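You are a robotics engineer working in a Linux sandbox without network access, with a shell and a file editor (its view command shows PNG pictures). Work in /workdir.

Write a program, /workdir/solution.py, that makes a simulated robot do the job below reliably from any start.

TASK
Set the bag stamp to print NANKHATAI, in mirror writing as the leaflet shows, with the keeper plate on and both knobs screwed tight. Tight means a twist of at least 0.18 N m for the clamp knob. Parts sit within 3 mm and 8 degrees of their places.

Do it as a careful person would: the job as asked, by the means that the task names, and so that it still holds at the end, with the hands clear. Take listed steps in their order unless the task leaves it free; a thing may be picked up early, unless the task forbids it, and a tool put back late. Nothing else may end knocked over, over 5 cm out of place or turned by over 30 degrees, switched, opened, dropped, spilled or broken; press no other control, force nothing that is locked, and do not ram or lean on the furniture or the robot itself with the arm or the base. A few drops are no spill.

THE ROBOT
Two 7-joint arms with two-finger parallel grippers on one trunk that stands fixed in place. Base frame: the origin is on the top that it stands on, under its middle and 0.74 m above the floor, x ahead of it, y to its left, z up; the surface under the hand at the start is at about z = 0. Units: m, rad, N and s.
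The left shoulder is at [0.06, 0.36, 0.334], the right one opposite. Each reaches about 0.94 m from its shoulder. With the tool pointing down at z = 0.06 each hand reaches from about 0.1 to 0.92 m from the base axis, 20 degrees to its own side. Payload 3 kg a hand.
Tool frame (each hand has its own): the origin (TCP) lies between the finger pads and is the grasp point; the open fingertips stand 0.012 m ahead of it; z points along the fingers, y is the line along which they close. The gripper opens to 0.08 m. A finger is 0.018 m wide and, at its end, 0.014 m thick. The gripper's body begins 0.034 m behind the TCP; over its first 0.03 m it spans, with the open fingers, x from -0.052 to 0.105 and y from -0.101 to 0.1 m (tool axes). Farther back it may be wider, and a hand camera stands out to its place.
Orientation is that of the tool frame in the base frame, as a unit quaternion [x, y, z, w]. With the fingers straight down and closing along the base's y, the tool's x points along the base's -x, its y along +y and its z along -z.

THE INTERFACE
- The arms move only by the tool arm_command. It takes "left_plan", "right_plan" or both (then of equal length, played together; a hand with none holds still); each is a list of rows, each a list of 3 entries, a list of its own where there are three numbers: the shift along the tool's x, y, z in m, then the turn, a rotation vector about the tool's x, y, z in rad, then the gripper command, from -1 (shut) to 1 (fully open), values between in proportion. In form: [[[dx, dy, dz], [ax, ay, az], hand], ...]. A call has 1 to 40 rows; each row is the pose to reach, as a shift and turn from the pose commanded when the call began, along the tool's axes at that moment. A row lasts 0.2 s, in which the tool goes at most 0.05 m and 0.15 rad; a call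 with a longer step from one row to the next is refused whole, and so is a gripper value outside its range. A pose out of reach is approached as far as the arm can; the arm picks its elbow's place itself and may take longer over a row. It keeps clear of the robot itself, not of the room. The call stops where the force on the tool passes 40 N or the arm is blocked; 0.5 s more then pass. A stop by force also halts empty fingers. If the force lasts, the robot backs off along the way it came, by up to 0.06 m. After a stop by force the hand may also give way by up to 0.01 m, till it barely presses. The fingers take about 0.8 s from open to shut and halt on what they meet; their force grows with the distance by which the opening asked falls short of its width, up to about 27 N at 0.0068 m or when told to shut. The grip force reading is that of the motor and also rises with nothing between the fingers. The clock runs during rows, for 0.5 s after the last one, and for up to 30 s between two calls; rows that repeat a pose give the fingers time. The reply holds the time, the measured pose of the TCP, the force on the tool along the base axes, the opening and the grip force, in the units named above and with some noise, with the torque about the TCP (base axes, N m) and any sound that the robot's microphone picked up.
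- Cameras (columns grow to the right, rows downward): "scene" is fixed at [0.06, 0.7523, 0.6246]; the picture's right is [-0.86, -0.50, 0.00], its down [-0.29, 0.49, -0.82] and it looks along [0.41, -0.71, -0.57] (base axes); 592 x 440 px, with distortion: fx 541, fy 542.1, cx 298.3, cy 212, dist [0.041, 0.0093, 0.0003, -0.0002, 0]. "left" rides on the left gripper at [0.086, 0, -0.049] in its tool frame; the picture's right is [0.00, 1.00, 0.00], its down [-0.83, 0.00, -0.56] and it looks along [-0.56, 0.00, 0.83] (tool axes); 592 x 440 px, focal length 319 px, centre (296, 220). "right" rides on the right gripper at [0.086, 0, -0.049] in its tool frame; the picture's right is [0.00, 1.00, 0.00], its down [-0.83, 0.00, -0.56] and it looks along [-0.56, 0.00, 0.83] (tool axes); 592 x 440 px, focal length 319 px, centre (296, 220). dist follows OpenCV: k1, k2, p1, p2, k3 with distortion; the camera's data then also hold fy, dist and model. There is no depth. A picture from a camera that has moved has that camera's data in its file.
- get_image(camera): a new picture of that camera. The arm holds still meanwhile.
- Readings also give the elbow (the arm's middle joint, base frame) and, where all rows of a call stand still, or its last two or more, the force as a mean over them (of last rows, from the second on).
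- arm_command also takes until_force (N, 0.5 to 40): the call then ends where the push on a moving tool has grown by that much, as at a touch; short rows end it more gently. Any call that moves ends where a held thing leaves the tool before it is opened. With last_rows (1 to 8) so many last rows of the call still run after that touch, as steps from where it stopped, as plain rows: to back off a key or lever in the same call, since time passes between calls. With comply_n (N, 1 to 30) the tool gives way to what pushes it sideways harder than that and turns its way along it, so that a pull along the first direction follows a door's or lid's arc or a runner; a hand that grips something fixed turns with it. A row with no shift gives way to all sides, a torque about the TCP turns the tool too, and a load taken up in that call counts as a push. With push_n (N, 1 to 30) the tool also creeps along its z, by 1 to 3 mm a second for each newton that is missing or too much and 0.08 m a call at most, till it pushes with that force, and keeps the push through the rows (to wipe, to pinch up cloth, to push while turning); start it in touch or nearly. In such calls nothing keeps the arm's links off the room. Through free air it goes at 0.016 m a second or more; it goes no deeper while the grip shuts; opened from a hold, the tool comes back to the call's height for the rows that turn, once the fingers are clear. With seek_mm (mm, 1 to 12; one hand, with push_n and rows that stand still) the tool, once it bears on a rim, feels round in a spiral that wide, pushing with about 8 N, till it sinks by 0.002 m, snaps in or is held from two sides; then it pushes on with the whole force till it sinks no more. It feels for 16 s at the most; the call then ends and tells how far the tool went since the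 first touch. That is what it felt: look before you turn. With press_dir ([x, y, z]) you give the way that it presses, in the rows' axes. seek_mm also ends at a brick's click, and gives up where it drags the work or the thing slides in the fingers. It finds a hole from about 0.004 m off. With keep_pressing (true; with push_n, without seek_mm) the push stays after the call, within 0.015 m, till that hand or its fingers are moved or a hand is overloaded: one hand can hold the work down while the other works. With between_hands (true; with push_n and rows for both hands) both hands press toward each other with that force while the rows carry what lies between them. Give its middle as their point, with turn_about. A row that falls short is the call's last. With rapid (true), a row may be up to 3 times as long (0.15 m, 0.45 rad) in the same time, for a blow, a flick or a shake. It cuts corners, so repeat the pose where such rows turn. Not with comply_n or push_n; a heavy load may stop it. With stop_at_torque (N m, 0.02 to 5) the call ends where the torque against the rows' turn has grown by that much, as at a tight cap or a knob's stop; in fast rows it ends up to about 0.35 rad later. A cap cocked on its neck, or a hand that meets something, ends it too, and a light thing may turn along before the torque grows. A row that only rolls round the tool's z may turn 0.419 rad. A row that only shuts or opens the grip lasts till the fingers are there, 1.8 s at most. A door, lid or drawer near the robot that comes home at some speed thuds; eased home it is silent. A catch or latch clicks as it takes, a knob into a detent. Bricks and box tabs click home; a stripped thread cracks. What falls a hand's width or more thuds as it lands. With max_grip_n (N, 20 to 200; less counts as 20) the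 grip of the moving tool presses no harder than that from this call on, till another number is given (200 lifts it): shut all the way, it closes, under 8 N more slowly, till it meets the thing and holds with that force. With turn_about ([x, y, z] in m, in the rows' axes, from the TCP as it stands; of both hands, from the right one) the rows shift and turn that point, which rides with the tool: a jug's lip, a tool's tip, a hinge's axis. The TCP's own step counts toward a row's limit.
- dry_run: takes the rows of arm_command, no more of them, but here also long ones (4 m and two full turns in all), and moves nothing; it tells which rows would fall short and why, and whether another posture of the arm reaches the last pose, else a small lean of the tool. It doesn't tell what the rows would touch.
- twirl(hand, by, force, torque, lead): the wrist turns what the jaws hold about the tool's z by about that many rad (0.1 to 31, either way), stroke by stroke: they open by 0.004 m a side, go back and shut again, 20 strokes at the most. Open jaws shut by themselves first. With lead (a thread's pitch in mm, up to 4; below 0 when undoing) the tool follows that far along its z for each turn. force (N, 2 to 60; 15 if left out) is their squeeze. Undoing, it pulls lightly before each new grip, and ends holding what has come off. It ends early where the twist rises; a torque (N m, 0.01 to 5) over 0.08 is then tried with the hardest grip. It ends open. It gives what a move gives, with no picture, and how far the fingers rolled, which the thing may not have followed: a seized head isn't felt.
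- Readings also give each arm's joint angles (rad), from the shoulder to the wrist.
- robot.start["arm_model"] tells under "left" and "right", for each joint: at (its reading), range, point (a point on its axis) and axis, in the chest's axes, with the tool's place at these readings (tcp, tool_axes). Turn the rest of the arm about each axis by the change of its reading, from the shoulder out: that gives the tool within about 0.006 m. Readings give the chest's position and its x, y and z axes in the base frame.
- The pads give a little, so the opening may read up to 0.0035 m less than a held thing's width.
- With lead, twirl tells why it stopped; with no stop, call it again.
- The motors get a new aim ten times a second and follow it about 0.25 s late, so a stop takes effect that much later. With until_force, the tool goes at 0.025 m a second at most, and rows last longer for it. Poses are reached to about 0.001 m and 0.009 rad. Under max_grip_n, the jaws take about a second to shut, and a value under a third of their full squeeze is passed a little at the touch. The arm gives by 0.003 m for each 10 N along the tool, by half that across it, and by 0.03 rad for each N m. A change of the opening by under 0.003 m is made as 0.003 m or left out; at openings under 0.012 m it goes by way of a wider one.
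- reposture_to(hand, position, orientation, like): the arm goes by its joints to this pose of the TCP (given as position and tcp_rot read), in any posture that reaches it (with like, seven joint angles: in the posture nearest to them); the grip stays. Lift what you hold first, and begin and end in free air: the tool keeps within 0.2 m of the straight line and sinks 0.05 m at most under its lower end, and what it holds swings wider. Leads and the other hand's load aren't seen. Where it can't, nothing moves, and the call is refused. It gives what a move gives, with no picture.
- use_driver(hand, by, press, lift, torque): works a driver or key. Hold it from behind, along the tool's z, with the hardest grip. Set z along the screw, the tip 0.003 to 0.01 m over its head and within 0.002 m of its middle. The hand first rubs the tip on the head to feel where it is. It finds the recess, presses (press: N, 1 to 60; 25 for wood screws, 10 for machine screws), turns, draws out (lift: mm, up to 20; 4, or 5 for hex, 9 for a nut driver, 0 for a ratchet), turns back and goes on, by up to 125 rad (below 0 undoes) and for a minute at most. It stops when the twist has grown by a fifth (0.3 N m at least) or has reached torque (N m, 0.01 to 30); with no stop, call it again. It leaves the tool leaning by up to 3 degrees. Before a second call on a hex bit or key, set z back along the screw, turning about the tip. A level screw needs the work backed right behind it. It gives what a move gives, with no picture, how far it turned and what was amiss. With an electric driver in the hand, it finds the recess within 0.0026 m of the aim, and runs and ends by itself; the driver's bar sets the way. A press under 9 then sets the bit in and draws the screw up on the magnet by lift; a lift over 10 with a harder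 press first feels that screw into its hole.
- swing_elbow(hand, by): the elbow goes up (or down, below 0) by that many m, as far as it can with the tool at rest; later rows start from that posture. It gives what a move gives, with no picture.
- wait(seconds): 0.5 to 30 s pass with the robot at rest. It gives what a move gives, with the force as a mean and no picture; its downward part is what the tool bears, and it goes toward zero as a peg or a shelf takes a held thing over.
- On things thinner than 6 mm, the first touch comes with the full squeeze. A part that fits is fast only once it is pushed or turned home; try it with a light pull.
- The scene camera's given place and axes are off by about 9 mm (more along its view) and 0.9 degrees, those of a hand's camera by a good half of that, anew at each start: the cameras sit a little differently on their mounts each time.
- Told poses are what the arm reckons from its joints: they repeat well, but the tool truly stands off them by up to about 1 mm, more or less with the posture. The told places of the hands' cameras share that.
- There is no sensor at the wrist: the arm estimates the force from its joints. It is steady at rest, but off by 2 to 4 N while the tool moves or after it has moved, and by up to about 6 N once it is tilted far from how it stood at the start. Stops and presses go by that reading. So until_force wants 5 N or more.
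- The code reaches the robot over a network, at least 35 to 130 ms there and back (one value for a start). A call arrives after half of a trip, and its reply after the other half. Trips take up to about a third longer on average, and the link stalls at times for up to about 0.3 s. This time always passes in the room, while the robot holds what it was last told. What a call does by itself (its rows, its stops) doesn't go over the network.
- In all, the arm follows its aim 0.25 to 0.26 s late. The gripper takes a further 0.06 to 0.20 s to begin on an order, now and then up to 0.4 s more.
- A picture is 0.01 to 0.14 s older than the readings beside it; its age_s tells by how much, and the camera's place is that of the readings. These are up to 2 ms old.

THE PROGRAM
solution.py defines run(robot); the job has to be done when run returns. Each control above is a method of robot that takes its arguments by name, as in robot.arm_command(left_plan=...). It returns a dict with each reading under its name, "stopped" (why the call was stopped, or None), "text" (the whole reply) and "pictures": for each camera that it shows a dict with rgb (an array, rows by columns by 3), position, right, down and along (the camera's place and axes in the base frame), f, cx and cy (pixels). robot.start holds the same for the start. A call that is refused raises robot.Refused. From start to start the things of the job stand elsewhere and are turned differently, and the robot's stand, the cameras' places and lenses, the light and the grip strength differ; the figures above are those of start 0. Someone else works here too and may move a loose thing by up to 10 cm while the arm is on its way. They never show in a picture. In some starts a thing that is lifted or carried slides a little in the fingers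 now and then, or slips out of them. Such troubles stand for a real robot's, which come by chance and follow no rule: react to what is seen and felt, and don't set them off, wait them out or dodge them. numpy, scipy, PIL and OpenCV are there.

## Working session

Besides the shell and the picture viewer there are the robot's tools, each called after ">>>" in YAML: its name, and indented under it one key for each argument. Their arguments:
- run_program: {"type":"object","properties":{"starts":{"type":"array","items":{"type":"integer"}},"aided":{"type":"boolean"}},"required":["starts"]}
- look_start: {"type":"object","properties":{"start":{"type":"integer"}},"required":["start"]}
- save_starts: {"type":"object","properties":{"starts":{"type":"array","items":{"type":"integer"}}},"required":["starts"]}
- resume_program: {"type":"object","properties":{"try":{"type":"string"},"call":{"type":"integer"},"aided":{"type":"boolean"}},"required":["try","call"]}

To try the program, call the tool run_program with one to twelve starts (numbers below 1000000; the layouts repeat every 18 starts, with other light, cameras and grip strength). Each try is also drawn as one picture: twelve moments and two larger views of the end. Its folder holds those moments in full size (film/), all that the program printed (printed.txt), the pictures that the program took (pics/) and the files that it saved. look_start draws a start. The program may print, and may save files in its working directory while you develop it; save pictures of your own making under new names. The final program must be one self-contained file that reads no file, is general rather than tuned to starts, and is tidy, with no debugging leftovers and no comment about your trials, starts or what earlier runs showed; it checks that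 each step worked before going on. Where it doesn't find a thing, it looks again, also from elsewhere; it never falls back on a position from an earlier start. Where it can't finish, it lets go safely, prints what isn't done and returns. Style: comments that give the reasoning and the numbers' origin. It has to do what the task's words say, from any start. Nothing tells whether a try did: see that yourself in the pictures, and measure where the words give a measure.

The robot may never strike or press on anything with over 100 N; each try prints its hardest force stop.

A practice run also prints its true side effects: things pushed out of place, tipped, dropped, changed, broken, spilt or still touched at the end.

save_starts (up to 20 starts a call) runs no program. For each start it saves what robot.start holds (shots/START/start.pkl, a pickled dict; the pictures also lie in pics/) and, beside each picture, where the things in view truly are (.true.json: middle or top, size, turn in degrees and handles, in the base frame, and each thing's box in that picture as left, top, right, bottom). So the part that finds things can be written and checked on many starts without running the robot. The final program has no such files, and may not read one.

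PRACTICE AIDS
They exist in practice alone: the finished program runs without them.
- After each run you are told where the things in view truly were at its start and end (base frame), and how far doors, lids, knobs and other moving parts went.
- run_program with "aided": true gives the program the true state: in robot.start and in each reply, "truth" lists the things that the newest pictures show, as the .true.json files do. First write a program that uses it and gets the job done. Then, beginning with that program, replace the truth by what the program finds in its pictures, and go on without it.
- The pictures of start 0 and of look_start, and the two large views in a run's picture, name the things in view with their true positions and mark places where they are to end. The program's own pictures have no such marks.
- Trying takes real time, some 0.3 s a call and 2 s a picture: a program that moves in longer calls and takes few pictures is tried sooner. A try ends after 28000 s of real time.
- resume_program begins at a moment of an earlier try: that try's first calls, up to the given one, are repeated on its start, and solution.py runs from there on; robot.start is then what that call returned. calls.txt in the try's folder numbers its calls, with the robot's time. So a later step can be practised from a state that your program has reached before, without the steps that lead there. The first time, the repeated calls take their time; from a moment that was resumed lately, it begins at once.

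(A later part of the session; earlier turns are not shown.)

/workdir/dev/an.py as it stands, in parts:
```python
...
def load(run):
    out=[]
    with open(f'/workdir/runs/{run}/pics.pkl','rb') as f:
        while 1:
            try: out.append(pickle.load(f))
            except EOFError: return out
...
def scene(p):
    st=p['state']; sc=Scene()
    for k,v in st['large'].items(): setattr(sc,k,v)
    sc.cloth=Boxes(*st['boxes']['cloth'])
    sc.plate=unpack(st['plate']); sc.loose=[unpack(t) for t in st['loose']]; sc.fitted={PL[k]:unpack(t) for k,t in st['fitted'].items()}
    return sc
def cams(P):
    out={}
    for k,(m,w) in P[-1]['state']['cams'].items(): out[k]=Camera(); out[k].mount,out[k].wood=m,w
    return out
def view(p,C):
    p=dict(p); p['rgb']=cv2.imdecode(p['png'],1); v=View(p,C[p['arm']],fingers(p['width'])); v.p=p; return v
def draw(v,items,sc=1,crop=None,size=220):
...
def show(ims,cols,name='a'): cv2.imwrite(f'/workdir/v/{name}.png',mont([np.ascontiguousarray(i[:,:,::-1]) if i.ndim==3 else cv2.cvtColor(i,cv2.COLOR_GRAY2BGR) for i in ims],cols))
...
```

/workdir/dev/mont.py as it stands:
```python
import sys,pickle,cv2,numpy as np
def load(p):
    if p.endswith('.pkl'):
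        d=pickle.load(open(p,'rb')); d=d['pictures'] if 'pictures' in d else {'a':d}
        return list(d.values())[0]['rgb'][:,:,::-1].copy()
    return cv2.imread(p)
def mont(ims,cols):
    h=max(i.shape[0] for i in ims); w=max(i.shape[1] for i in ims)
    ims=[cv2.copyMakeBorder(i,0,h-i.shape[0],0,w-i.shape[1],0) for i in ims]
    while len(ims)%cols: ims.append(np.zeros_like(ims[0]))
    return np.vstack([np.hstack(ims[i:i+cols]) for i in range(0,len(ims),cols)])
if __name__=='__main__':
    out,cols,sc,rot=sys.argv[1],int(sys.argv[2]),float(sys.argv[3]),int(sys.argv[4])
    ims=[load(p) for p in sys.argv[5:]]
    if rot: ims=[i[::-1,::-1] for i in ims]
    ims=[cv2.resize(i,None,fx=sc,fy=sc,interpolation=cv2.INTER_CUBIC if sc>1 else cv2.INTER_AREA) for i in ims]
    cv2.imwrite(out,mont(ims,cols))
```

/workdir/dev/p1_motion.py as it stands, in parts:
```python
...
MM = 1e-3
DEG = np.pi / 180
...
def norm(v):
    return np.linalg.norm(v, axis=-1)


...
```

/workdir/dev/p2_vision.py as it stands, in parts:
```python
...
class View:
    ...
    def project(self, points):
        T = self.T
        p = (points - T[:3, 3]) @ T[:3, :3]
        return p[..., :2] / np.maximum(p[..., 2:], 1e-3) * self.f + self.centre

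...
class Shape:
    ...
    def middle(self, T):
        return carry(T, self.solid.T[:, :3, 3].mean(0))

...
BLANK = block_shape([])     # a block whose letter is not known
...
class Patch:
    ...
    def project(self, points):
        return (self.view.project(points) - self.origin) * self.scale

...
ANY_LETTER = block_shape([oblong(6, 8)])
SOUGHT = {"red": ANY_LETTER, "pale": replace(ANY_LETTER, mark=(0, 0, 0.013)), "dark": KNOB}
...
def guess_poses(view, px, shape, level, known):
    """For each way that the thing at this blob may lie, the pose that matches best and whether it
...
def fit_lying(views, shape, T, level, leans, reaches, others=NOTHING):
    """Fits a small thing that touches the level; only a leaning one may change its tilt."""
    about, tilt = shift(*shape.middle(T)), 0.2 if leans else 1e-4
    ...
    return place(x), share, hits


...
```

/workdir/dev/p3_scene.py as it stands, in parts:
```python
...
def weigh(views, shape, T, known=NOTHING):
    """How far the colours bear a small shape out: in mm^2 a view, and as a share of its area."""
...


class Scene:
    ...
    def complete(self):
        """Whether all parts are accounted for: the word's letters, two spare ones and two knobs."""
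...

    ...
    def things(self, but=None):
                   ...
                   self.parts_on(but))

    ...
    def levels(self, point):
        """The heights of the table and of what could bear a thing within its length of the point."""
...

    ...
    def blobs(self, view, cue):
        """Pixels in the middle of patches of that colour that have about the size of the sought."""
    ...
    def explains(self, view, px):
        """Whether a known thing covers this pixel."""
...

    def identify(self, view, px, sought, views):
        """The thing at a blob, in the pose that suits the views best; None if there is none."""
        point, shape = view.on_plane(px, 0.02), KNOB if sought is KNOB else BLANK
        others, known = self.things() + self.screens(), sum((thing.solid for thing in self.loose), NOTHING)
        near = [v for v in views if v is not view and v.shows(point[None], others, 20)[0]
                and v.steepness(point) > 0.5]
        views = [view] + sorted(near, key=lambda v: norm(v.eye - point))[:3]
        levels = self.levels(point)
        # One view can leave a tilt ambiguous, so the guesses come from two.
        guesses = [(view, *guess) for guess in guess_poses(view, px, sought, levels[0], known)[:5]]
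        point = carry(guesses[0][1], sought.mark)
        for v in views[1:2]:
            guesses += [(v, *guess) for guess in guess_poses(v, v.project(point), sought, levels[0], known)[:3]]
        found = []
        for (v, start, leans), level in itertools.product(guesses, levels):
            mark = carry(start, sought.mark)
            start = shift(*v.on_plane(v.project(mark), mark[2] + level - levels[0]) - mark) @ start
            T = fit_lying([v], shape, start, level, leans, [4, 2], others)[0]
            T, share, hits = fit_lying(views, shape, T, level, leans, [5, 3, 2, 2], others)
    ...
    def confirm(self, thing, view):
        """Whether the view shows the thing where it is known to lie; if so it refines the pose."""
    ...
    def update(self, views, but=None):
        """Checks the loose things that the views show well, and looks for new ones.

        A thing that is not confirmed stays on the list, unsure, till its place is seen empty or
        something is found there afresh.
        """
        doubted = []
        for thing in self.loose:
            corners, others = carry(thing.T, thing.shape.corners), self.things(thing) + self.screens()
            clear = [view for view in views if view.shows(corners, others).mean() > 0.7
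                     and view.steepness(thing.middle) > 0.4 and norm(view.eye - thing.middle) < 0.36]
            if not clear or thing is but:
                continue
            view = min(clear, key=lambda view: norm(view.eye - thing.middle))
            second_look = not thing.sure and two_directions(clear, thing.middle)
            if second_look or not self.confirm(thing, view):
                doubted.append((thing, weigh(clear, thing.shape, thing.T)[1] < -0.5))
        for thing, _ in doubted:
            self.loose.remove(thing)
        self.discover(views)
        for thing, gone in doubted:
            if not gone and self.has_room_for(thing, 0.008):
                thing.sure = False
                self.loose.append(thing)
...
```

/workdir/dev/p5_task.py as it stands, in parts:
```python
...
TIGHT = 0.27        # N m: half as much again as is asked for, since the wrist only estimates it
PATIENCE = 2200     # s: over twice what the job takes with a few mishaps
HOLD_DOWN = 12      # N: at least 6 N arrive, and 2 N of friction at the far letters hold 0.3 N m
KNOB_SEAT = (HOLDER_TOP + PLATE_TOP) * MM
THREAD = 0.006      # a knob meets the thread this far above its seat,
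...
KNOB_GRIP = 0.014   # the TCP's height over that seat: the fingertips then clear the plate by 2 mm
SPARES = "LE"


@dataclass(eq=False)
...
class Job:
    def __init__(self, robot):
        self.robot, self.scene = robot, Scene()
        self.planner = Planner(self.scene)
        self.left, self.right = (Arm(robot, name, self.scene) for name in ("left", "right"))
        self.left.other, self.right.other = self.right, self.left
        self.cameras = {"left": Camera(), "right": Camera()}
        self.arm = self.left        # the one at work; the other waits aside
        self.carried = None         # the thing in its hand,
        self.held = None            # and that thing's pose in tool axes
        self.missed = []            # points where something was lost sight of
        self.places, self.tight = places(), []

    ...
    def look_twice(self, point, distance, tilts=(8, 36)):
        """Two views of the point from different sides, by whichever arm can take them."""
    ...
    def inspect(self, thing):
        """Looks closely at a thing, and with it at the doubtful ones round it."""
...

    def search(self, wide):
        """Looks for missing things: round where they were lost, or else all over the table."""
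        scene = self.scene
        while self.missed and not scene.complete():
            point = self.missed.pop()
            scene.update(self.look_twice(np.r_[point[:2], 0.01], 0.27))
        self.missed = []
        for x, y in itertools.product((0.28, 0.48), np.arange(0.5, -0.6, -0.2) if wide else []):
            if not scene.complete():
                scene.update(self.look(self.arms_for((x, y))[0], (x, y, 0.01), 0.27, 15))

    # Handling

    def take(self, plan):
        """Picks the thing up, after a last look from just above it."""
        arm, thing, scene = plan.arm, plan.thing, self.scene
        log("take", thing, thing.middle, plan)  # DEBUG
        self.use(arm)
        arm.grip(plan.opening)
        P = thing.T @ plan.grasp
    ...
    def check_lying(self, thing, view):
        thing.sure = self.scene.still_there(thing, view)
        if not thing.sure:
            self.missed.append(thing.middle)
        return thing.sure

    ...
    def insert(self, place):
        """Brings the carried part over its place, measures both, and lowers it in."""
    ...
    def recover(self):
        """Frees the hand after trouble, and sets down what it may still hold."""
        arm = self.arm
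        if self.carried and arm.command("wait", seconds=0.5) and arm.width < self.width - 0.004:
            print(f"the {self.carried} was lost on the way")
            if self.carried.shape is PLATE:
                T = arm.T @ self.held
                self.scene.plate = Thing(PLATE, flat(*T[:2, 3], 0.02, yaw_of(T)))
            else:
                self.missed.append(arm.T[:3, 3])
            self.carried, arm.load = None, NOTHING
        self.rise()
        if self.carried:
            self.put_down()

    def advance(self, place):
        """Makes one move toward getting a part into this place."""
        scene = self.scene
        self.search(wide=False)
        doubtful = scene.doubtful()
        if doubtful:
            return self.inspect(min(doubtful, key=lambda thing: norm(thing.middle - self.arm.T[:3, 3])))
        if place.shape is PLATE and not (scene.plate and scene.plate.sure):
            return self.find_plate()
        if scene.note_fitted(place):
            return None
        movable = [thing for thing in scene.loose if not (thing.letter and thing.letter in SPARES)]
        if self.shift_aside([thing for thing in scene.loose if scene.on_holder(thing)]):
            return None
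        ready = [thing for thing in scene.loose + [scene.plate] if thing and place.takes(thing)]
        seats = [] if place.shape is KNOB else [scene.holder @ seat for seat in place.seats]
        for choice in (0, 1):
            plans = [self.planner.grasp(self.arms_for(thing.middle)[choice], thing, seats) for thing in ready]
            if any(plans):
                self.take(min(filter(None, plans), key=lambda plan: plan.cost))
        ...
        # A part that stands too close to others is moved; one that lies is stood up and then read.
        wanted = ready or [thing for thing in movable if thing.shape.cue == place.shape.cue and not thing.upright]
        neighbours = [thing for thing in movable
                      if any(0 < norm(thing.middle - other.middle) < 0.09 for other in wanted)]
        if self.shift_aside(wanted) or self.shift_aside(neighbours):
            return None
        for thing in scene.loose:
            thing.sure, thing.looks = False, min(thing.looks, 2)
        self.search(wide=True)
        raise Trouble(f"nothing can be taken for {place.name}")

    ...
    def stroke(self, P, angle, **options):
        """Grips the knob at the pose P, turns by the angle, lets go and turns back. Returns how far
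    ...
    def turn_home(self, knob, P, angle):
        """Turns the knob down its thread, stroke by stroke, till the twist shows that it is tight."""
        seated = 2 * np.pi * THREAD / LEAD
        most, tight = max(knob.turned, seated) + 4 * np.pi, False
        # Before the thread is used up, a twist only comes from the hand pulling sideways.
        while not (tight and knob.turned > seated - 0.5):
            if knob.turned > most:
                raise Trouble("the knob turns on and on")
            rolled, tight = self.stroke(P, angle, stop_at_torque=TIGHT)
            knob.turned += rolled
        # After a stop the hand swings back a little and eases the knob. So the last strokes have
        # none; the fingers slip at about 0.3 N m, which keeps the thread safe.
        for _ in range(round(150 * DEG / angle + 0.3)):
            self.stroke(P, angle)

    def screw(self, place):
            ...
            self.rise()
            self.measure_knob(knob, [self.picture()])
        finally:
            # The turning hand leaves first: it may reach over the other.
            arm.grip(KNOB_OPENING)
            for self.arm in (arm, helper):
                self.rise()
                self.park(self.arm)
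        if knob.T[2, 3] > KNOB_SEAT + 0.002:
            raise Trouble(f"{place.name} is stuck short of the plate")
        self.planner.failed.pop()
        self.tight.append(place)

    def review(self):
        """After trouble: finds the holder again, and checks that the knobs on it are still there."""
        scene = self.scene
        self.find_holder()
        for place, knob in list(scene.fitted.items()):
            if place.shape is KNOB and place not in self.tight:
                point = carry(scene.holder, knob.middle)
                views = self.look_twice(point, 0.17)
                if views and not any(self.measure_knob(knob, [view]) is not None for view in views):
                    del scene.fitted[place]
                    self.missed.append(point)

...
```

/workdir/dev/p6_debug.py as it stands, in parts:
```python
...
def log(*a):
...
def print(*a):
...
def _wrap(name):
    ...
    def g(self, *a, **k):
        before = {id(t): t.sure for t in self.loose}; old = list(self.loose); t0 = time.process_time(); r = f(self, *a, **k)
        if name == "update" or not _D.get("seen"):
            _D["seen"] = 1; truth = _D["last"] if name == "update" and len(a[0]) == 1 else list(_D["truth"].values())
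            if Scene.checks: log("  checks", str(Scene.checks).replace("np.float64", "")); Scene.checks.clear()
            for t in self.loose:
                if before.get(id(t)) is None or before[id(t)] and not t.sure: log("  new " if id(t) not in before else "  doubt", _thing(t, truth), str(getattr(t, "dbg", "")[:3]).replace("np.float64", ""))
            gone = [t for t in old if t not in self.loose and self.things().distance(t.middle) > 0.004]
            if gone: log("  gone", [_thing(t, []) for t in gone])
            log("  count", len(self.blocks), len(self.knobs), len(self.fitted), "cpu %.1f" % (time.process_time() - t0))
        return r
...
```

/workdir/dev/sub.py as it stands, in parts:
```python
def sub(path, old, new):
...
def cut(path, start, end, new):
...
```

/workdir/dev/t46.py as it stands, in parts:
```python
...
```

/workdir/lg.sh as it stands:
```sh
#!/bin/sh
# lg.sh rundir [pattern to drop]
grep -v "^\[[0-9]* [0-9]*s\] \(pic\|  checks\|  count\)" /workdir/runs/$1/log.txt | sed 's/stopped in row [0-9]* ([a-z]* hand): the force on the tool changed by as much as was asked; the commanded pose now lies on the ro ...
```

View /workdir/v/a.png

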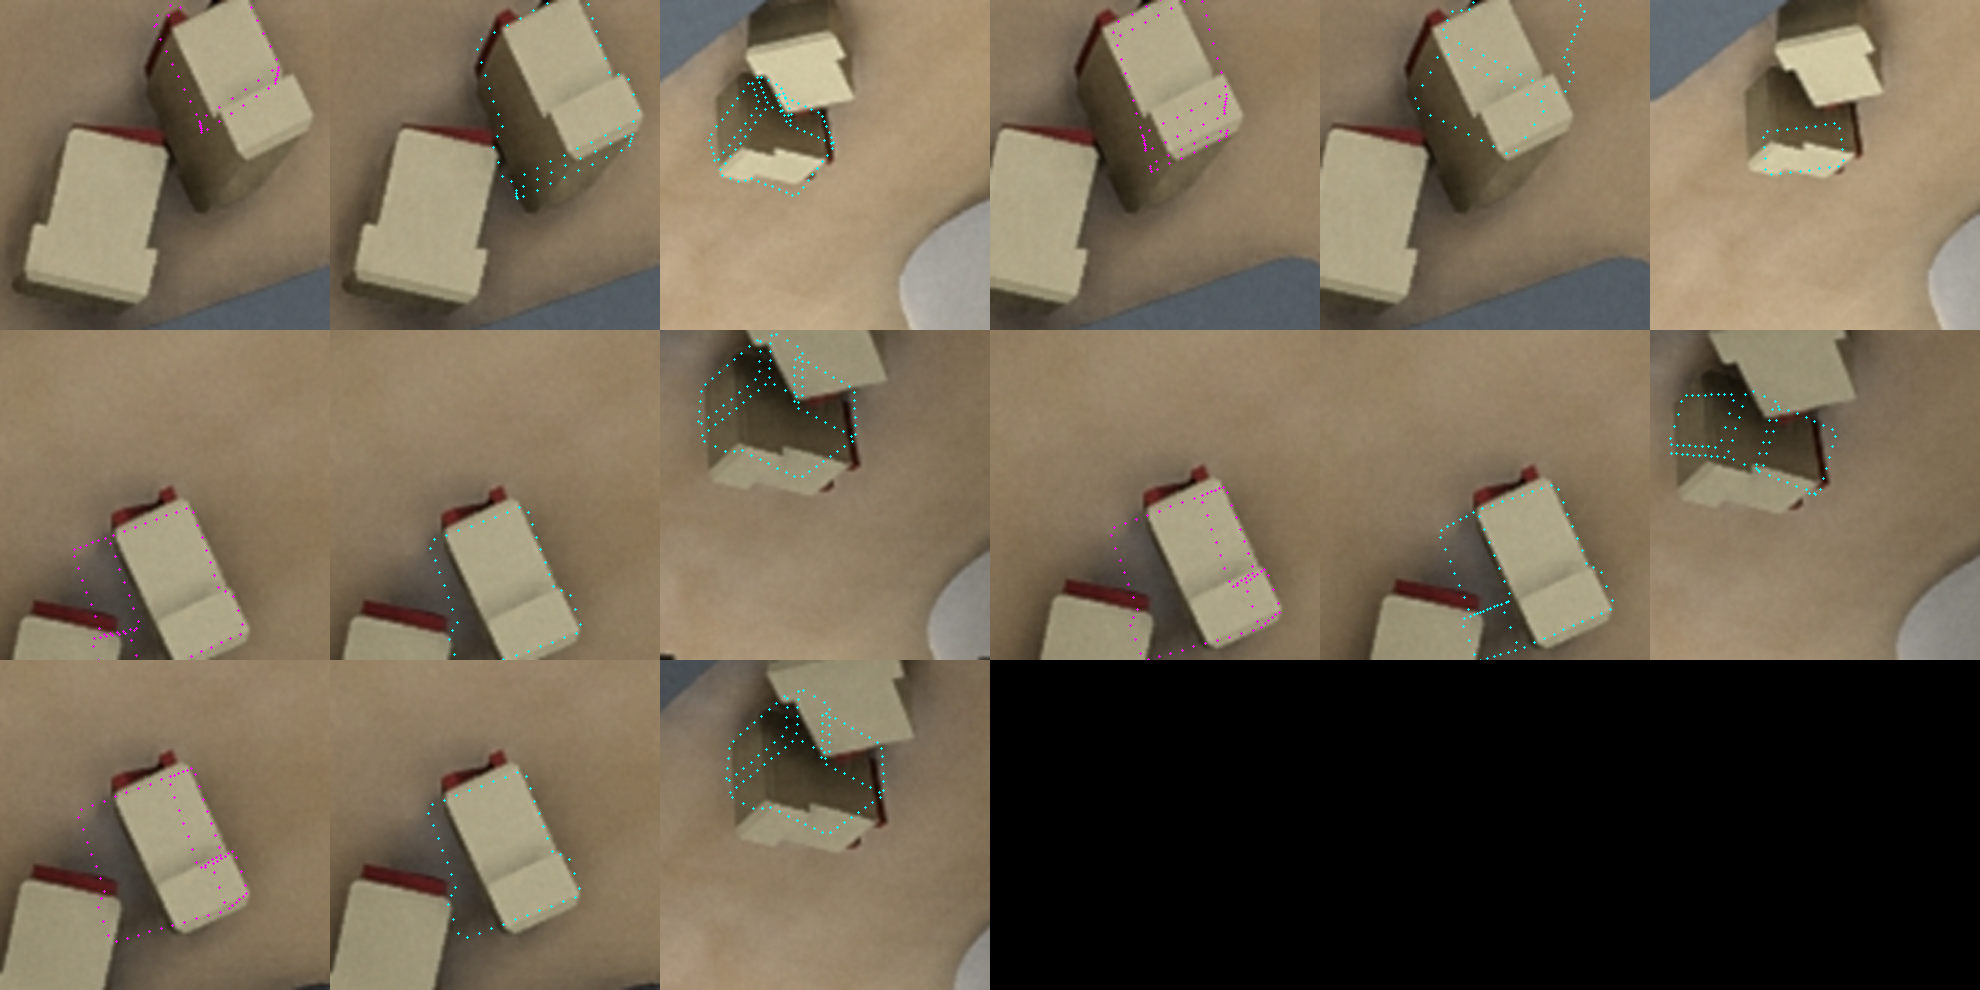

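```bash
cd /workdir; export OMP_NUM_THREADS=1; cat > dev/t48.py <<'E'
import sys; sys.path.insert(0,'/workdir/dev')
from an import *
P=load('025_start32'); C=cams(P); ims=[]
true=[t for t in scene(P[48]).loose if norm(t.middle[:2]-[.214,.327])<.01][0]
for idx in ([20,21],[41,42]):
    vs=[view(P[i],C) for i in idx]; sc=scene(P[idx[-1]+1]); Scene.rejected.clear()
    T,share,hits=fit_lying(vs,BLANK,true.T,0,False,[5,3,2,2],sc.things()); print('true',share,hits,weigh(vs,ANY_LETTER,T,sc.things()))
    for v in vs:
        ims.append(draw(v,[(BLANK,T)],3,crop=true.middle,size=110))
        c=np.rint(v.project(true.middle)).astype(int)
        for cue in ('cream','pale'): ims.append(cv2.resize(v.maps[cue][c[1]-55:c[1]+55,c[0]-55:c[0]+55],(330,330)))
        for cue in ('red','pale'):
            for px,pt in sc.blobs(v,cue):
                if norm(pt[:2]-[.214,.327])<.04 and not sc.explains(v,px):
                    g=guess_poses(v,px,SOUGHT[cue],0,sc.things())
                    print(idx,cue,[(round(np.arccos(T[2,2])/DEG),int(l),round(norm(BLANK.middle(T)-true.middle)/MM),round(np.arccos(np.clip(T[:3,2]@true.T[:3,2],-1,1))/DEG)) for T,l in g])
show(ims,6)
E
python3 dev/t48.py
```

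```text
true 0.6111111111111112 121 (73.91690826416016, 0.09158049523830414)Traceback (most recent call last):
  File "/workdir/dev/t48.py", line 11, in <module>
    for cue in ('cream','pale'): ims.append(cv2.resize(v.maps[cue][c[1]-55:c[1]+55,c[0]-55:c[0]+55],(330,330)))
                                            ~~~~~~~~~~^^^^^^^^^^^^^^^^^^^^^^^^^^^^^^^^^^^^^^^^^^^^^^^^^^^^^^^^
cv2.error: OpenCV(4.12.0) /io/opencv/modules/imgproc/src/resize.cpp:4208: error: (-215:Assertion failed) !ssize.empty() in function 'resize'
```

View /workdir/v/a.png

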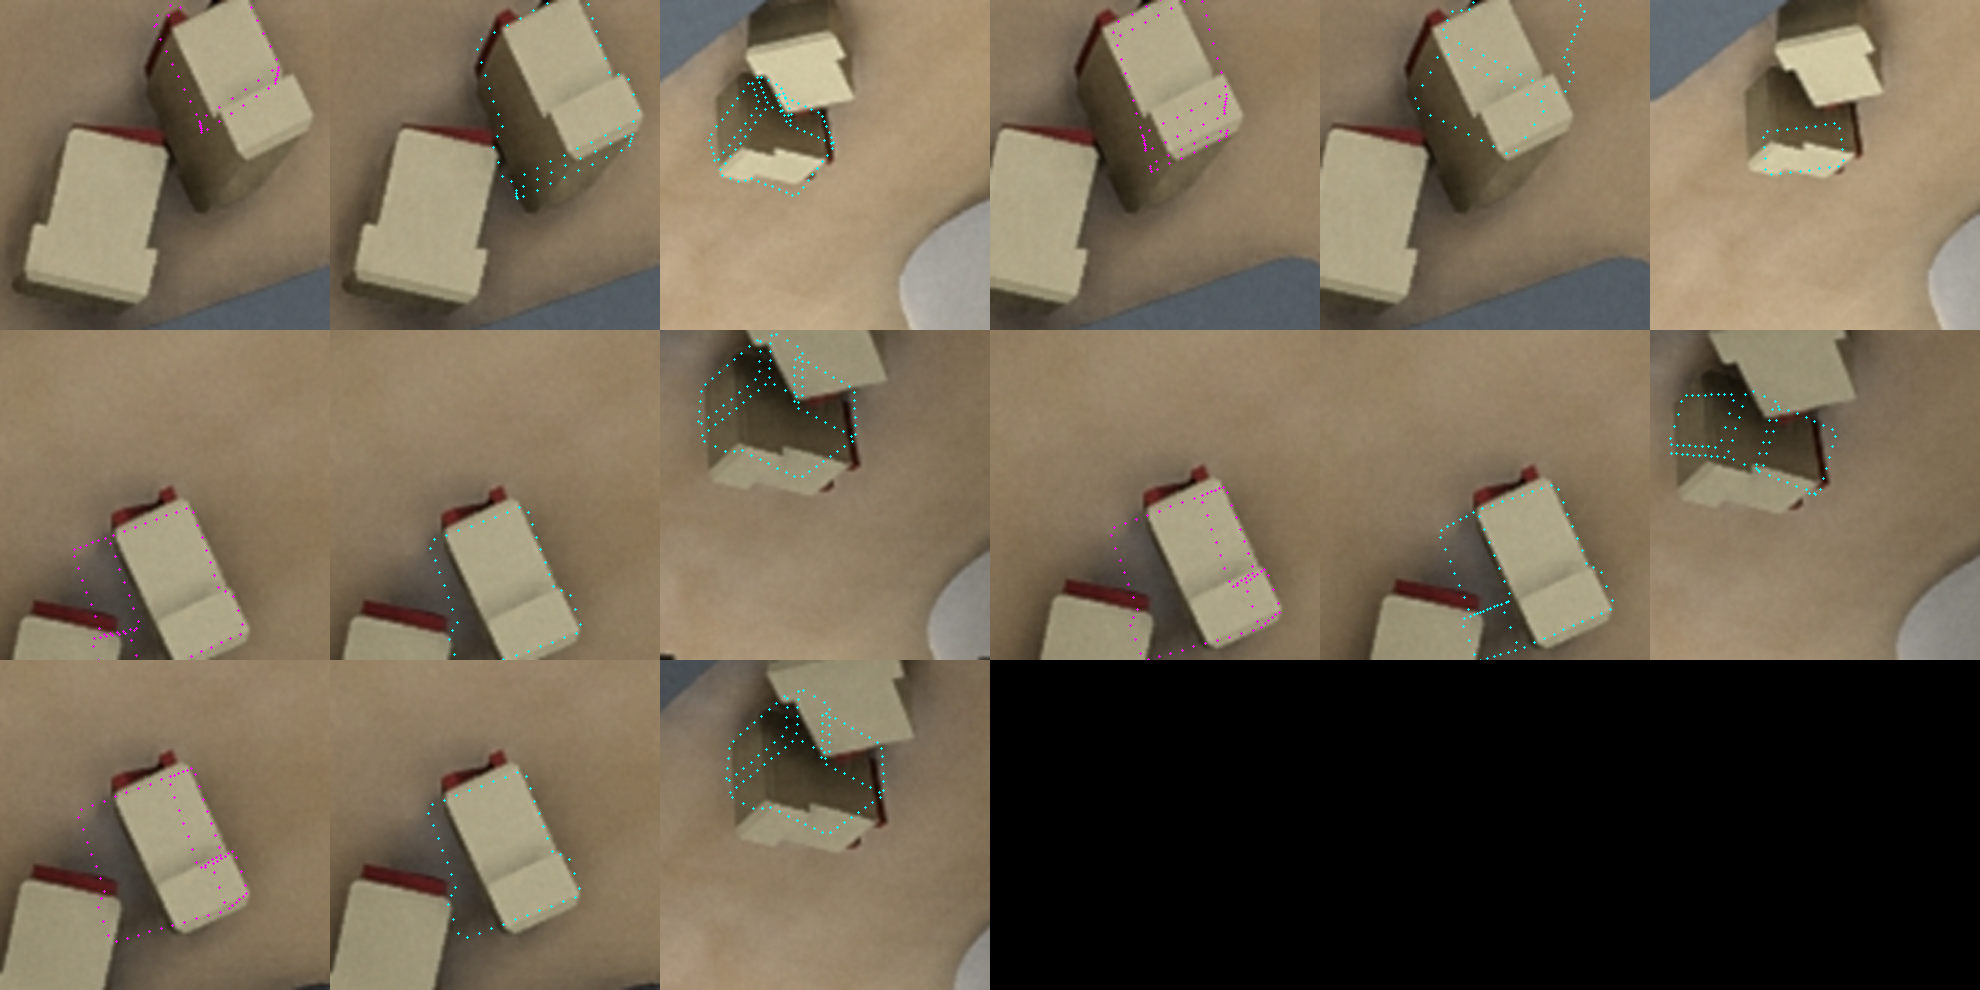

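```bash
cd /workdir; export OMP_NUM_THREADS=1; sed -i 's/c=np.rint(v.project(true.middle)).astype(int)/c=np.rint(v.project(true.middle)).astype(int).clip(55,9999)/' dev/t48.py; python3 dev/t48.py
```

```text
true 0.6111111111111112 121 (73.91690826416016, 0.09158049523830414)
[20, 21] red [(25, 1, 9, 99), (62, 1, 6, 39), (90, 1, 3, 9), (90, 1, 5, 17), (25, 1, 6, 87), (90, 0, 6, 9), (62, 1, 7, 90), (118, 1, 4, 24), (118, 1, 10, 21), (98, 0, 8, 5), (180, 0, 11, 82), (0, 0, 10, 98)]
[20, 21] pale [(25, 1, 5, 95), (90, 1, 10, 171), (118, 1, 11, 144), (98, 0, 10, 163), (62, 1, 13, 156), (90, 1, 4, 9), (90, 0, 6, 9), (62, 1, 5, 81), (25, 1, 6, 87), (118, 1, 6, 31), (0, 0, 9, 98), (180, 0, 5, 82)]
true 0.7928571428571428 111 (219.40292358398438, 0.3487429618835449)
[41, 42] red [(90, 1, 6, 9), (90, 1, 5, 9), (90, 0, 6, 9), (62, 1, 4, 36), (118, 1, 6, 21), (25, 1, 6, 73), (98, 0, 2, 5), (62, 1, 6, 36), (25, 1, 6, 75), (118, 1, 5, 25), (0, 0, 11, 98), (180, 0, 12, 82)]
[41, 42] red [(90, 1, 5, 9), (90, 1, 5, 9), (62, 1, 5, 36), (90, 0, 6, 9), (118, 1, 5, 21), (25, 1, 6, 73), (98, 0, 1, 5), (25, 1, 6, 73), (62, 1, 5, 36), (118, 1, 4, 21), (0, 0, 8, 98), (180, 0, 8, 82)]
[41, 42] pale [(90, 1, 5, 9), (90, 1, 5, 9), (62, 1, 5, 36), (90, 0, 6, 9), (118, 1, 5, 21), (25, 1, 7, 123), (25, 1, 5, 73), (98, 0, 2, 5), (62, 1, 5, 36), (180, 0, 5, 82), (118, 1, 5, 141), (0, 0, 4, 98)]
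```

View /workdir/v/a.png

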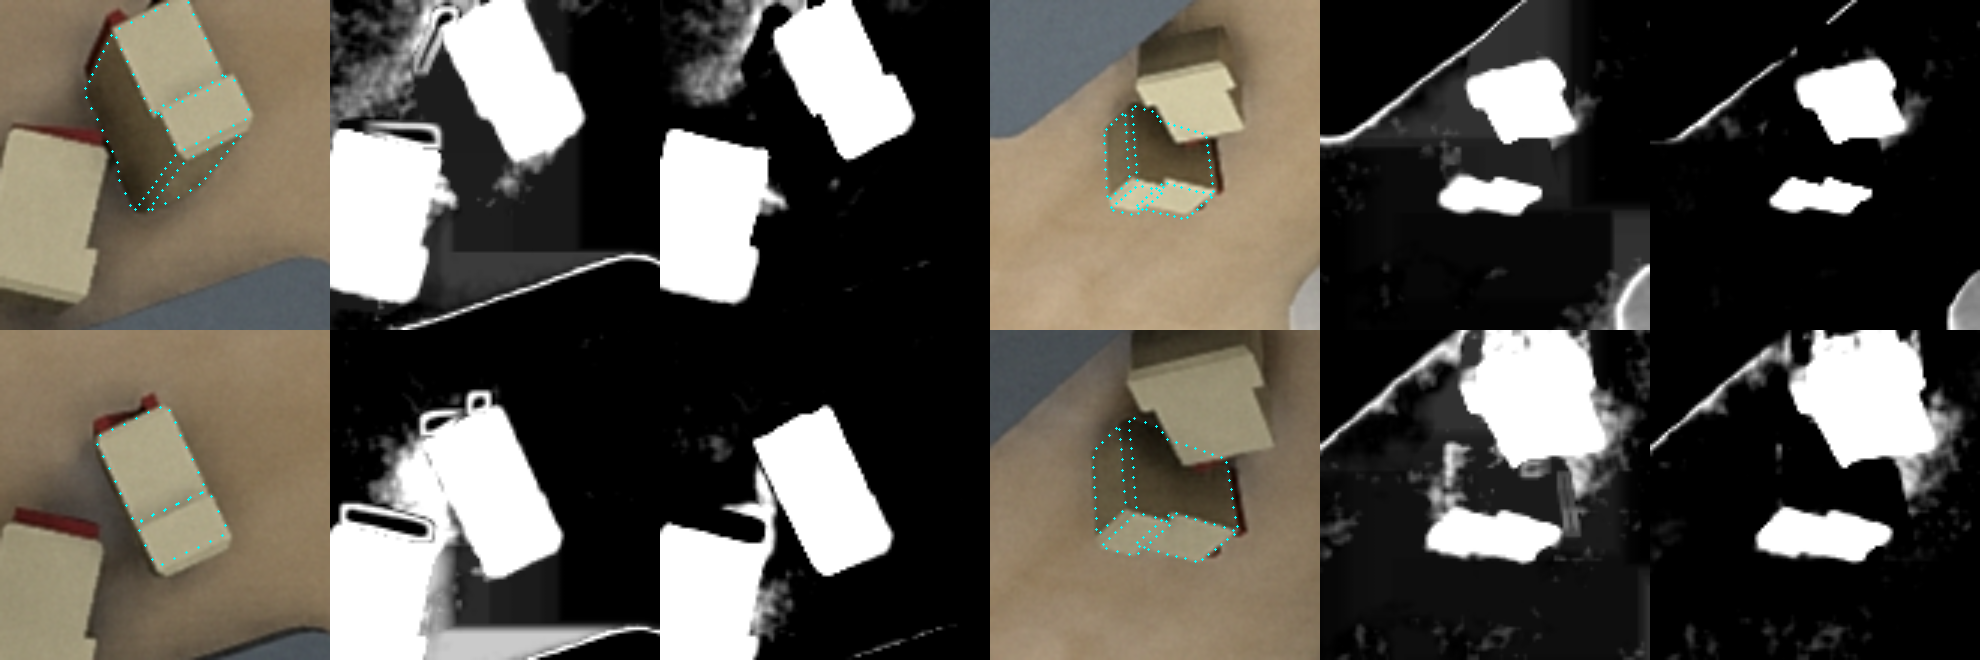

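```bash
cd /workdir; export OMP_NUM_THREADS=1; python3 - <<'E'
import sys; sys.path.insert(0,'/workdir/dev'); from sub import *
sub(3,'''        # One view can leave a tilt ambiguous, so the guesses come from two.
        guesses = [(view, *guess) for guess in guess_poses(view, px, sought, levels[0], known)[:5]]
''','''        # One view can leave a tilt ambiguous, so the guesses come from two. Colour misses the sides
        # that are in shade, so the common ways to lie get their try however they rank.
        guesses = [(view, T, leans) for rank, (T, leans) in enumerate(guess_poses(view, px, sought, levels[0], known))
                   if rank < 5 or not leans]
''')
sub(3,'''            if second_look or not self.confirm(thing, view):
                doubted.append((thing, weigh(clear, thing.shape, thing.T)[1] < -0.5))
''','''            if second_look or not self.confirm(thing, view):
                edges = max(fit_lying([view], thing.shape, thing.T, thing.level, False, [5, 3, 2], others)[1]
                            for view in clear)
                doubted.append((thing, edges < 0.55 and weigh(clear, thing.shape, thing.T)[1] < -0.5))
''')
E
python3 dev/t46.py | sed 's/np.float64//g'
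grep -l "slipped\|lost" runs/*/printed.txt; ./lg.sh 025_start27 | grep -B6 -A14 "slipped\|lost" | cut -c1-220; grep -h "thud\|SOUND" runs/*/log.txt | cut -c1-150 | head
```

```text
[20, 21] red [198.13 318.81  20.  ] None [(19, 0.12, 0.48, 35), (19, 0.12, 0.49, 91, 0.0), (-14, 0.26, 0.32, 120, 0.0), (-79, 0.08, 0.44, 70, 0.0)]
[20, 21] pale [206.43 326.67  20.  ] None [(-53, 0.26, 0.42, 14), (-53, 0.26, 0.26, 119, 0.0), (-63, 0.09, 0.4, 180, 0.0), (-112, 0.26, 0.26, 63, 0.0)]
[41, 42] red [196.63 331.53  20.  ] block [(540, 0.35, 0.85, 84), (540, 0.35, 0.79, 98, 0.0), (116, 0.28, 0.43, 90, 0.0), (72, 0.31, 0.41, 63, 0.0)]
[41, 42] red [195.95 323.14  20.  ] block [(548, 0.35, 0.85, 84), (548, 0.35, 0.79, 98, 0.0), (73, 0.21, 0.45, 0, 0.0), (68, 0.31, 0.44, 95, 0.0)]
[41, 42] pale [206.84 325.65  20.  ] block [(556, 0.35, 0.85, 84), (556, 0.35, 0.8, 98, 0.0), (92, 0.28, 0.4, 90, 0.0), (48, 0.31, 0.39, 63, 0.0)]
runs/016_start2/printed.txt
runs/022_start6/printed.txt
runs/025_start27/printed.txt
[183 298s] take block [0.2  0.18 0.01] left c5.4 w19/29 tilt -30 roll 0 at [-10.   0.  26.] low 2.1
[192 313s] lower None above 0.1 [ 1.4 -0.4 -1. ]
[196 317s] held block 0.88 21 [-0.21 -0.23 -0.35] [ 0.17  0.   -0.12]
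[196 317s] put down block [ 0.23 -0.02  0.03] tilt 57.99586937367189
[197 319s] STOPPED reposture_to stopped (left hand): the held thing left the tool; the commanded pose is now the measured one
[198 321s] PRINT the left arm was stopped on its way: stopped (left hand): the held thing left the tool; the commanded pose is now the measured one
[199 322s] PRINT the block was lost on the way
[200 326s] clock 23:34:38 cpu 33 rss 249
[205 333s] find holder 1.0 [0.88 0.19 0.05] -0.08694559130893163
[211 344s]   new  block@[179. 106.   7.] t90?  
[217 357s]   new  block@[180. 107.   7.] t90  
[217 357s] take block [0.18 0.11 0.01] left c6.8 w19/29 tilt 51 roll 0 at [-10.   0.  26.] low 2.5
[226 371s] lower None above -0.2 [-1.5  1.9  4.5]
[230 376s] held block 0.89 24 [ 1.52 -0.25 -1.28] [ 0.05  0.42 -0.02]
[230 376s] put down block [ 0.25 -0.01  0.03] tilt -35.41987479762722
[236 385s] held block 0.82 23 [ 3.06  0.31 -0.49] [-0.11  4.04  0.07]
[238 386s] held block 0.82 23 [ 0.01  0.04 -0.03] [-0.03  0.    0.02]
[238 386s] put down block [ 0.28 -0.01  0.03] tilt -36.46365538848573
[242 389s] held block 0.79 22 [ 0.03 -0.   -0.02] [ 0.02  0.   -0.02]
[244 394s] lower None above 0.2 [-1.1 -1.1  1.6]
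[254 409s]   new  block A@[273.  -7.  13.] t0  
```

```bash
cd /workdir; python3 - <<'E'
import glob,re
for f in sorted(glob.glob('runs/025_*/log.txt')):
    seq=[]
    for l in open(f):
        m=re.match(r'\[\d+ \d+s\] stroke (\S+) (.*)',l)
        if m: seq.append((float(m[1]),m[2]!='None'))
        if re.search(r'knob \d is on',l):
            tot=0;out=[]
            for r,s in seq:
                tot+=r
                if s: out.append(f'{tot:.1f}({r})')
            print(f[9:16],len(seq),max(r for r,s in seq),out,'end %.1f'%tot); seq=[]
E
grep -h "knob \[" runs/025_*/log.txt | sed 's/np.float64//g' | cut -c1-200 | head -40
```

```text
start19 21 2.1 ['38.0(0.28)'] end 42.2
start19 16 2.63 ['35.8(1.69)', '37.9(2.12)'] end 40.5
start23 17 2.62 ['13.9(0.85)', '38.8(1.26)'] end 41.4
start23 21 2.1 ['8.4(2.09)', '31.8(0.27)', '38.1(2.1)'] end 42.2
start25 16 2.62 ['38.3(1.57)'] end 40.9
start25 16 2.63 ['38.3(1.62)'] end 40.9
start27 21 2.1 ['38.1(0.34)'] end 42.3
start27 80 0.53 ['26.4(0.12)', '38.6(0.26)'] end 41.2
start28 16 2.62 ['38.2(1.51)'] end 40.8
start28 17 2.62 ['20.2(1.84)', '26.4(1.01)', '38.2(1.28)'] end 40.8
start29 17 2.62 ['16.8(1.04)', '24.2(2.19)', '29.3(2.46)', '37.8(0.63)'] end 40.4
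start29 18 2.63 ['34.7(0.6)', '40.2(0.3)'] end 42.8
start31 17 2.63 ['19.1(0.72)', '38.5(1.03)'] end 41.1
start31 16 2.63 ['37.8(1.1)'] end 40.4
start32 16 2.63 ['37.9(1.2)'] end 40.5
start32 16 2.62 ['38.0(1.31)'] end 40.6
start34 16 2.63 ['38.1(1.44)'] end 40.8
start34 16 2.62 ['7.3(2.04)', '30.7(2.46)', '37.9(1.99)'] end 40.5
[358 515s] take knob [ 0.38 -0.17  0.01] right c1.0 w25/35 tilt 0 roll 0 at [ 0.  0. 16.] low 12.0
[397 567s] knob [(0.43, 30, (21.5)), (0.35, 24, (23.4)), (0.91, 63, (27.9)), (0.93, 64, (28.1)), (0.91, 63, (28.3))] [115.44  -0.19  27.91]
[487 707s] knob [(0.96, 67, (22.7)), (0.94, 66, (22.9)), (0.94, 66, (23.1)), (0.44, 31, (26.3)), (0.39, 27, (27.8))] [115.26  -0.49  22.5 ]
[494 719s] take knob [ 0.23 -0.3   0.01] left c1.7 w25/35 tilt -0 roll 0 at [ 0.  0. 16.] low 12.0
[536 776s] knob [(0.38, 26, (21.7)), (0.31, 22, (23.7)), (0.93, 65, (27.7)), (0.93, 65, (28.0)), (0.93, 65, (28.3))] [-114.36   -0.23   27.62]
[606 897s] knob [(0.87, 61, (22.2)), (0.87, 61, (22.4)), (0.9, 63, (22.6)), (0.4, 28, (27.1)), (0.41, 29, (27.7))] [-114.72    0.61   22.46]
[385 568s] take knob [ 0.34 -0.15  0.01] right c1.2 w25/35 tilt 0 roll -0 at [ 0.  0. 16.] low 12.0
[427 643s] knob [(0.41, 28, (21.2)), (0.34, 24, (24.6)), (0.93, 65, (27.3)), (0.93, 65, (27.6)), (0.94, 66, (27.9))] [115.15   0.12  27.94]
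[501 771s] knob [(0.93, 65, (22.9)), (0.93, 65, (23.1)), (0.94, 66, (23.4)), (0.96, 67, (23.8)), (0.31, 22, (27.9))] [114.77  -0.07  23.86]
[507 781s] take knob [ 0.28 -0.35  0.01] right c1.7 w25/35 tilt 0 roll -0 at [ 0.  0. 16.] low 4.0
[552 863s] knob [(0.49, 34, (21.6)), (0.55, 38, (23.9)), (0.86, 59, (27.5)), (0.86, 59, (27.8)), (0.86, 59, (28.1))] [-114.93    0.47   27.53]
[642 998s] knob [(0.9, 62, (22.2)), (0.9, 62, (22.4)), (0.9, 62, (22.6)), (0.57, 39, (26.2)), (0.51, 35, (28.1))] [-115.3     0.66   22.18]
[482 813s] take knob [ 0.39 -0.41  0.01] right c1.3 w25/35 tilt 0 roll -0 at [ 0.  0. 16.] low 12.0
[520 883s] knob [(0.49, 34, (19.8)), (0.39, 27, (23.9)), (0.97, 68, (27.8)), (0.97, 68, (28.1)), (0.96, 67, (28.3))] [114.71   0.3   27.99]
[590 1003s] knob [(0.94, 66, (22.3)), (0.93, 65, (22.5)), (0.94, 66, (22.7)), (0.29, 20, (26.5)), (0.34, 24, (27.9))] [115.02  -0.22  22.48]
[634 1079s] take knob [ 0.38 -0.26  0.01] right c1.4 w25/35 tilt 0 roll -0 at [ 0.  0. 16.] low 12.0
[674 1137s] knob [(0.45, 31, (19.6)), (0.22, 15, (23.3)), (0.96, 66, (27.4)), (0.96, 66, (27.6)), (0.97, 67, (27.9))] [-114.95   -0.01   28.11]
[744 1257s] knob [(0.91, 63, (21.8)), (0.91, 63, (22.0)), (0.91, 63, (22.2)), (0.19, 13, (26.4)), (0.16, 11, (27.7))] [-114.51    0.16   21.99]
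[546 855s] take knob [ 0.3  -0.16  0.01] right c1.6 w25/35 tilt -0 roll -0 at [ 0.  0. 16.] low 12.0
[587 920s] knob [(0.36, 25, (22.0)), (0.33, 23, (23.8)), (0.96, 66, (27.5)), (0.96, 66, (27.7)), (0.96, 66, (28.0))] [115.29   0.49  27.43]
[677 1063s] knob [(0.93, 64, (21.6)), (0.94, 65, (21.9)), (0.93, 64, (22.0)), (0.2, 14, (26.9)), (0.2, 14, (27.4))] [114.94  -0.34  21.76]
[684 1078s] take knob [ 0.25 -0.33  0.01] right c5.1 w25/35 tilt 10 roll 7 at [-2.  6. 16.] low 9.3
[697 1097s] put down knob [ 0.49 -0.27  0.02] tilt 48.00910948890563
[710 1118s] take knob [ 0.49 -0.27  0.01] right c0.9 w25/35 tilt -0 roll 0 at [ 0.  0. 16.] low 4.0
[754 1190s] knob [(0.45, 31, (19.6)), (0.88, 61, (26.8)), (0.9, 62, (27.2)), (0.9, 62, (27.4)), (0.91, 63, (27.7))] [-114.97   -0.05   27.81]
[1080 1579s] knob [(0.93, 64, (21.9)), (0.93, 64, (22.2)), (0.93, 64, (22.5)), (0.35, 24, (27.3)), (0.3, 21, (28.3))] [-115.14    0.44   22.01]
[515 798s] take knob [ 0.37 -0.35  0.01] right c1.4 w25/35 tilt 0 roll 0 at [ 0.  0. 16.] low 12.0
[532 824s] take knob [ 0.44 -0.37  0.01] right c1.0 w25/35 tilt 0 roll -0 at [ 0.  0. 16.] low 12.0
[570 879s] knob [(0.29, 20, (21.8)), (0.24, 17, (23.3)), (0.94, 66, (27.9)), (0.94, 66, (28.2)), (0.94, 66, (28.4))] [114.78  -0.19  27.8 ]
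[640 1002s] knob [(0.93, 65, (22.2)), (0.91, 64, (22.4)), (0.91, 64, (22.6)), (0.21, 15, (26.2)), (0.29, 20, (27.9))] [115.44  -0.4   22.05]
[647 1016s] take knob [ 0.24 -0.38  0.01] right c2.8 w25/35 tilt -6 roll 0 at [ 0.  0. 18.] low 13.1
[660 1033s] put down knob [ 0.3  -0.43  0.02] tilt -6.058443058536792
[671 1049s] take knob [ 0.31 -0.43  0.01] right c1.3 w25/35 tilt -0 roll 0 at [ 0.  0. 16.] low 4.0
[711 1105s] knob [(0.28, 19, (20.8)), (0.93, 64, (27.1)), (0.96, 66, (27.5)), (0.96, 66, (27.8)), (0.94, 65, (28.0))] [-115.18    0.35   27.4 ]
[785 1239s] knob [(0.91, 64, (22.5)), (0.91, 64, (22.7)), (0.91, 64, (22.9)), (0.2, 14, (26.4)), (0.26, 18, (28.6))] [-115.53    1.56   22.47]
[466 680s] take knob [ 0.34 -0.11  0.01] right c1.0 w25/35 tilt 0 roll -0 at [ 0.  0. 16.] low 12.0
[506 735s] knob [(0.2, 14, (21.7)), (0.23, 16, (23.5)), (0.94, 65, (28.0)), (0.97, 67, (28.3)), (0.96, 66, (28.5))] [114.89   0.13  28.23]
[580 865s] knob [(0.94, 65, (22.2)), (0.94, 65, (22.4)), (0.96, 66, (22.6)), (0.19, 13, (25.0)), (0.16, 11, (27.7))] [114.2    0.16  22.6 ]
[588 880s] take knob [ 0.35 -0.29  0.01] right c1.9 w25/35 tilt 0 roll -0 at [ 0.  0. 16.] low 4.0
[630 974s] knob [(0.22, 15, (21.4)), (0.33, 23, (23.7)), (0.94, 65, (27.6)), (0.96, 66, (27.8)), (0.96, 66, (28.0))] [-115.63   -0.36   27.74]
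```

```bash
cd /workdir; export OMP_NUM_THREADS=1; for r in 016_start2 022_start6; do echo == $r; ./lg.sh $r | grep -B4 -A5 "slipped\|lost" | cut -c1-200 | head -30; done
python3 - <<'E'
import sys; sys.path.insert(0,'/workdir/dev'); from sub import *
cut(5,'''    def search(self, wide):''','''    # Handling''','''    def search(self):
        """Looks for missing things at the next of the places where they may be."""
        self.scene.update(self.look_twice(np.r_[self.unsearched.pop()[:2], 0.01], 0.27))

''')
sub(5,'''        self.missed = []            # points where something was lost sight of
''','''        self.unsearched = list(WHOLE_TABLE)     # where to look if parts are missing, from the end
''')
sub(5,'''SPARES = "LE"
''','''SPARES = "LE"
WHOLE_TABLE = [(x, y) for y in np.arange(-0.5, 0.5, 0.18) for x in (0.46, 0.28)]
''')
sub(5,"self.missed.append(thing.middle)","self.unsearched.append(thing.middle)")
sub(5,"self.missed.append(arm.T[:3, 3])","self.unsearched.append(arm.T[:3, 3])")
sub(5,"self.missed.append(point)","self.unsearched.append(point)")
sub(5,'''        self.search(wide=False)
        doubtful = scene.doubtful()
        if doubtful:
            return self.inspect(min(doubtful, key=lambda thing: norm(thing.middle - self.arm.T[:3, 3])))
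''','''        doubtful = scene.doubtful()
        if doubtful:
            return self.inspect(min(doubtful, key=lambda thing: norm(thing.middle - self.arm.T[:3, 3])))
        # A part that is not accounted for might lie in the hand's way.
        if self.unsearched and not scene.complete():
            return self.search()
        self.unsearched = []
''')
sub(5,'''        self.search(wide=True)
''','''        self.unsearched = list(WHOLE_TABLE)
''')
sub(5,'''            rolled, tight = self.stroke(P, angle, stop_at_torque=TIGHT)
''','''            # Half a turn past the seat with no stop, the fingers are slipping: their grip is weak.
            torque = TIGHT if knob.turned < seated + np.pi else BARELY_TIGHT
            rolled, tight = self.stroke(P, angle, stop_at_torque=torque)
''')
sub(5,'''PATIENCE = 2200     # s: over twice what the job takes with a few mishaps
''','''BARELY_TIGHT = 0.2
PATIENCE = 2800     # s: the job takes about 1000 s without a mishap
''')
sub(5,"if knob.T[2, 3] > KNOB_SEAT + 0.002:","if knob.T[2, 3] > KNOB_SEAT + THREAD / 2:")
E
cat dev/sub.py; grep -n "missed" dev/*.py | grep -v "^dev/t\|old\|good\|bak" | head
```

```text
== 016_start2
[6 591s] take plate [ 0.36 -0.16  0.02] right c1.5 w42/52 tilt 0 roll -0 at [14. -0.  7.] low 15.1
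[14 600s] lower None above -0.0 [0.2 1.3 1.1]
[16 604s] STOPPED arm_command stopped in row 5 (right hand): the held thing left the tool; the commanded pose is now the measured one
[16 604s] PRINT the right arm stopped: stopped in row 5 (right hand): the held thing left the tool; the commanded pose is now the measured one
[17 605s] PRINT the plate was lost on the way
[37 630s] take plate [ 0.35 -0.16  0.02] right c1.8 w42/52 tilt -0 roll 1 at [14. -0.  7.] low 15.3
[45 642s] lower None above 0.6 [-0.1 -0.1  0.6]
[51 649s] held plate 0.55 72 [ 0.23 -1.4  -0.08] [ 0.03 -0.07  0.24]
[51 649s] holder 0.87 222 [ 1.08 -0.13  0.34] 0.06631816552150832
[54 654s] lower TOUCH above 6.4 [-0.4  0.8 -0.1]
== 022_start6
[259 402s] held block 0.96 27 [-0.33 -0.01 -0.6 ] [-0.03 -0.    0.01]
[259 402s] put down block [0.41 0.22 0.03] tilt 56.00211113492333
[260 406s] STOPPED reposture_to stopped (left hand): the held thing left the tool; the commanded pose is now the measured one
[260 406s] PRINT the left arm was stopped on its way: stopped (left hand): the held thing left the tool; the commanded pose is now the measured one
[261 407s] PRINT the block was lost on the way
[267 416s] find holder 1.0 [-0.19 -0.4   0.  ] -0.09904877043330647
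[273 427s]   new  block@[416. 263.  15.] t90 < t t90 e[-0.2 -0.7  0. ]> 
[273 427s] take block [0.42 0.26 0.02] left c5.2 w19/29 tilt -30 roll 0 at [-10.   0.  26.] low 10.1
[281 440s] lower None above -0.0 [-0.8 -0.6  1.1]
[285 444s] held block 1.0 17 [-0.22 -0.01 -0.36] [ 0.08 -0.   -0.04]
def sub(path, old, new):
    path='/workdir/dev/'+{1:'p1_motion',2:'p2_vision',3:'p3_scene',4:'p4_plan',5:'p5_task',6:'p6_debug'}[path]+'.py'
    s=open(path).read(); assert s.count(old)==1,(path,old[:70],s.count(old)); open(path,'w').write(s.replace(old,new))
def cut(path, start, end, new):
    path='/workdir/dev/'+{1:'p1_motion',2:'p2_vision',3:'p3_scene',4:'p4_plan',5:'p5_task',6:'p6_debug'}[path]+'.py'
    s=open(path).read(); assert s.count(start)==1,(path,start,s.count(start)); a=s.index(start); b=s.index(end,a) if end else len(s); open(path,'w').write(s[:a]+new+s[b:])
dev/p3_scene.py:260:            # An edge point found counts as much as 8 mm^2 of colour, one missed against it; the
```

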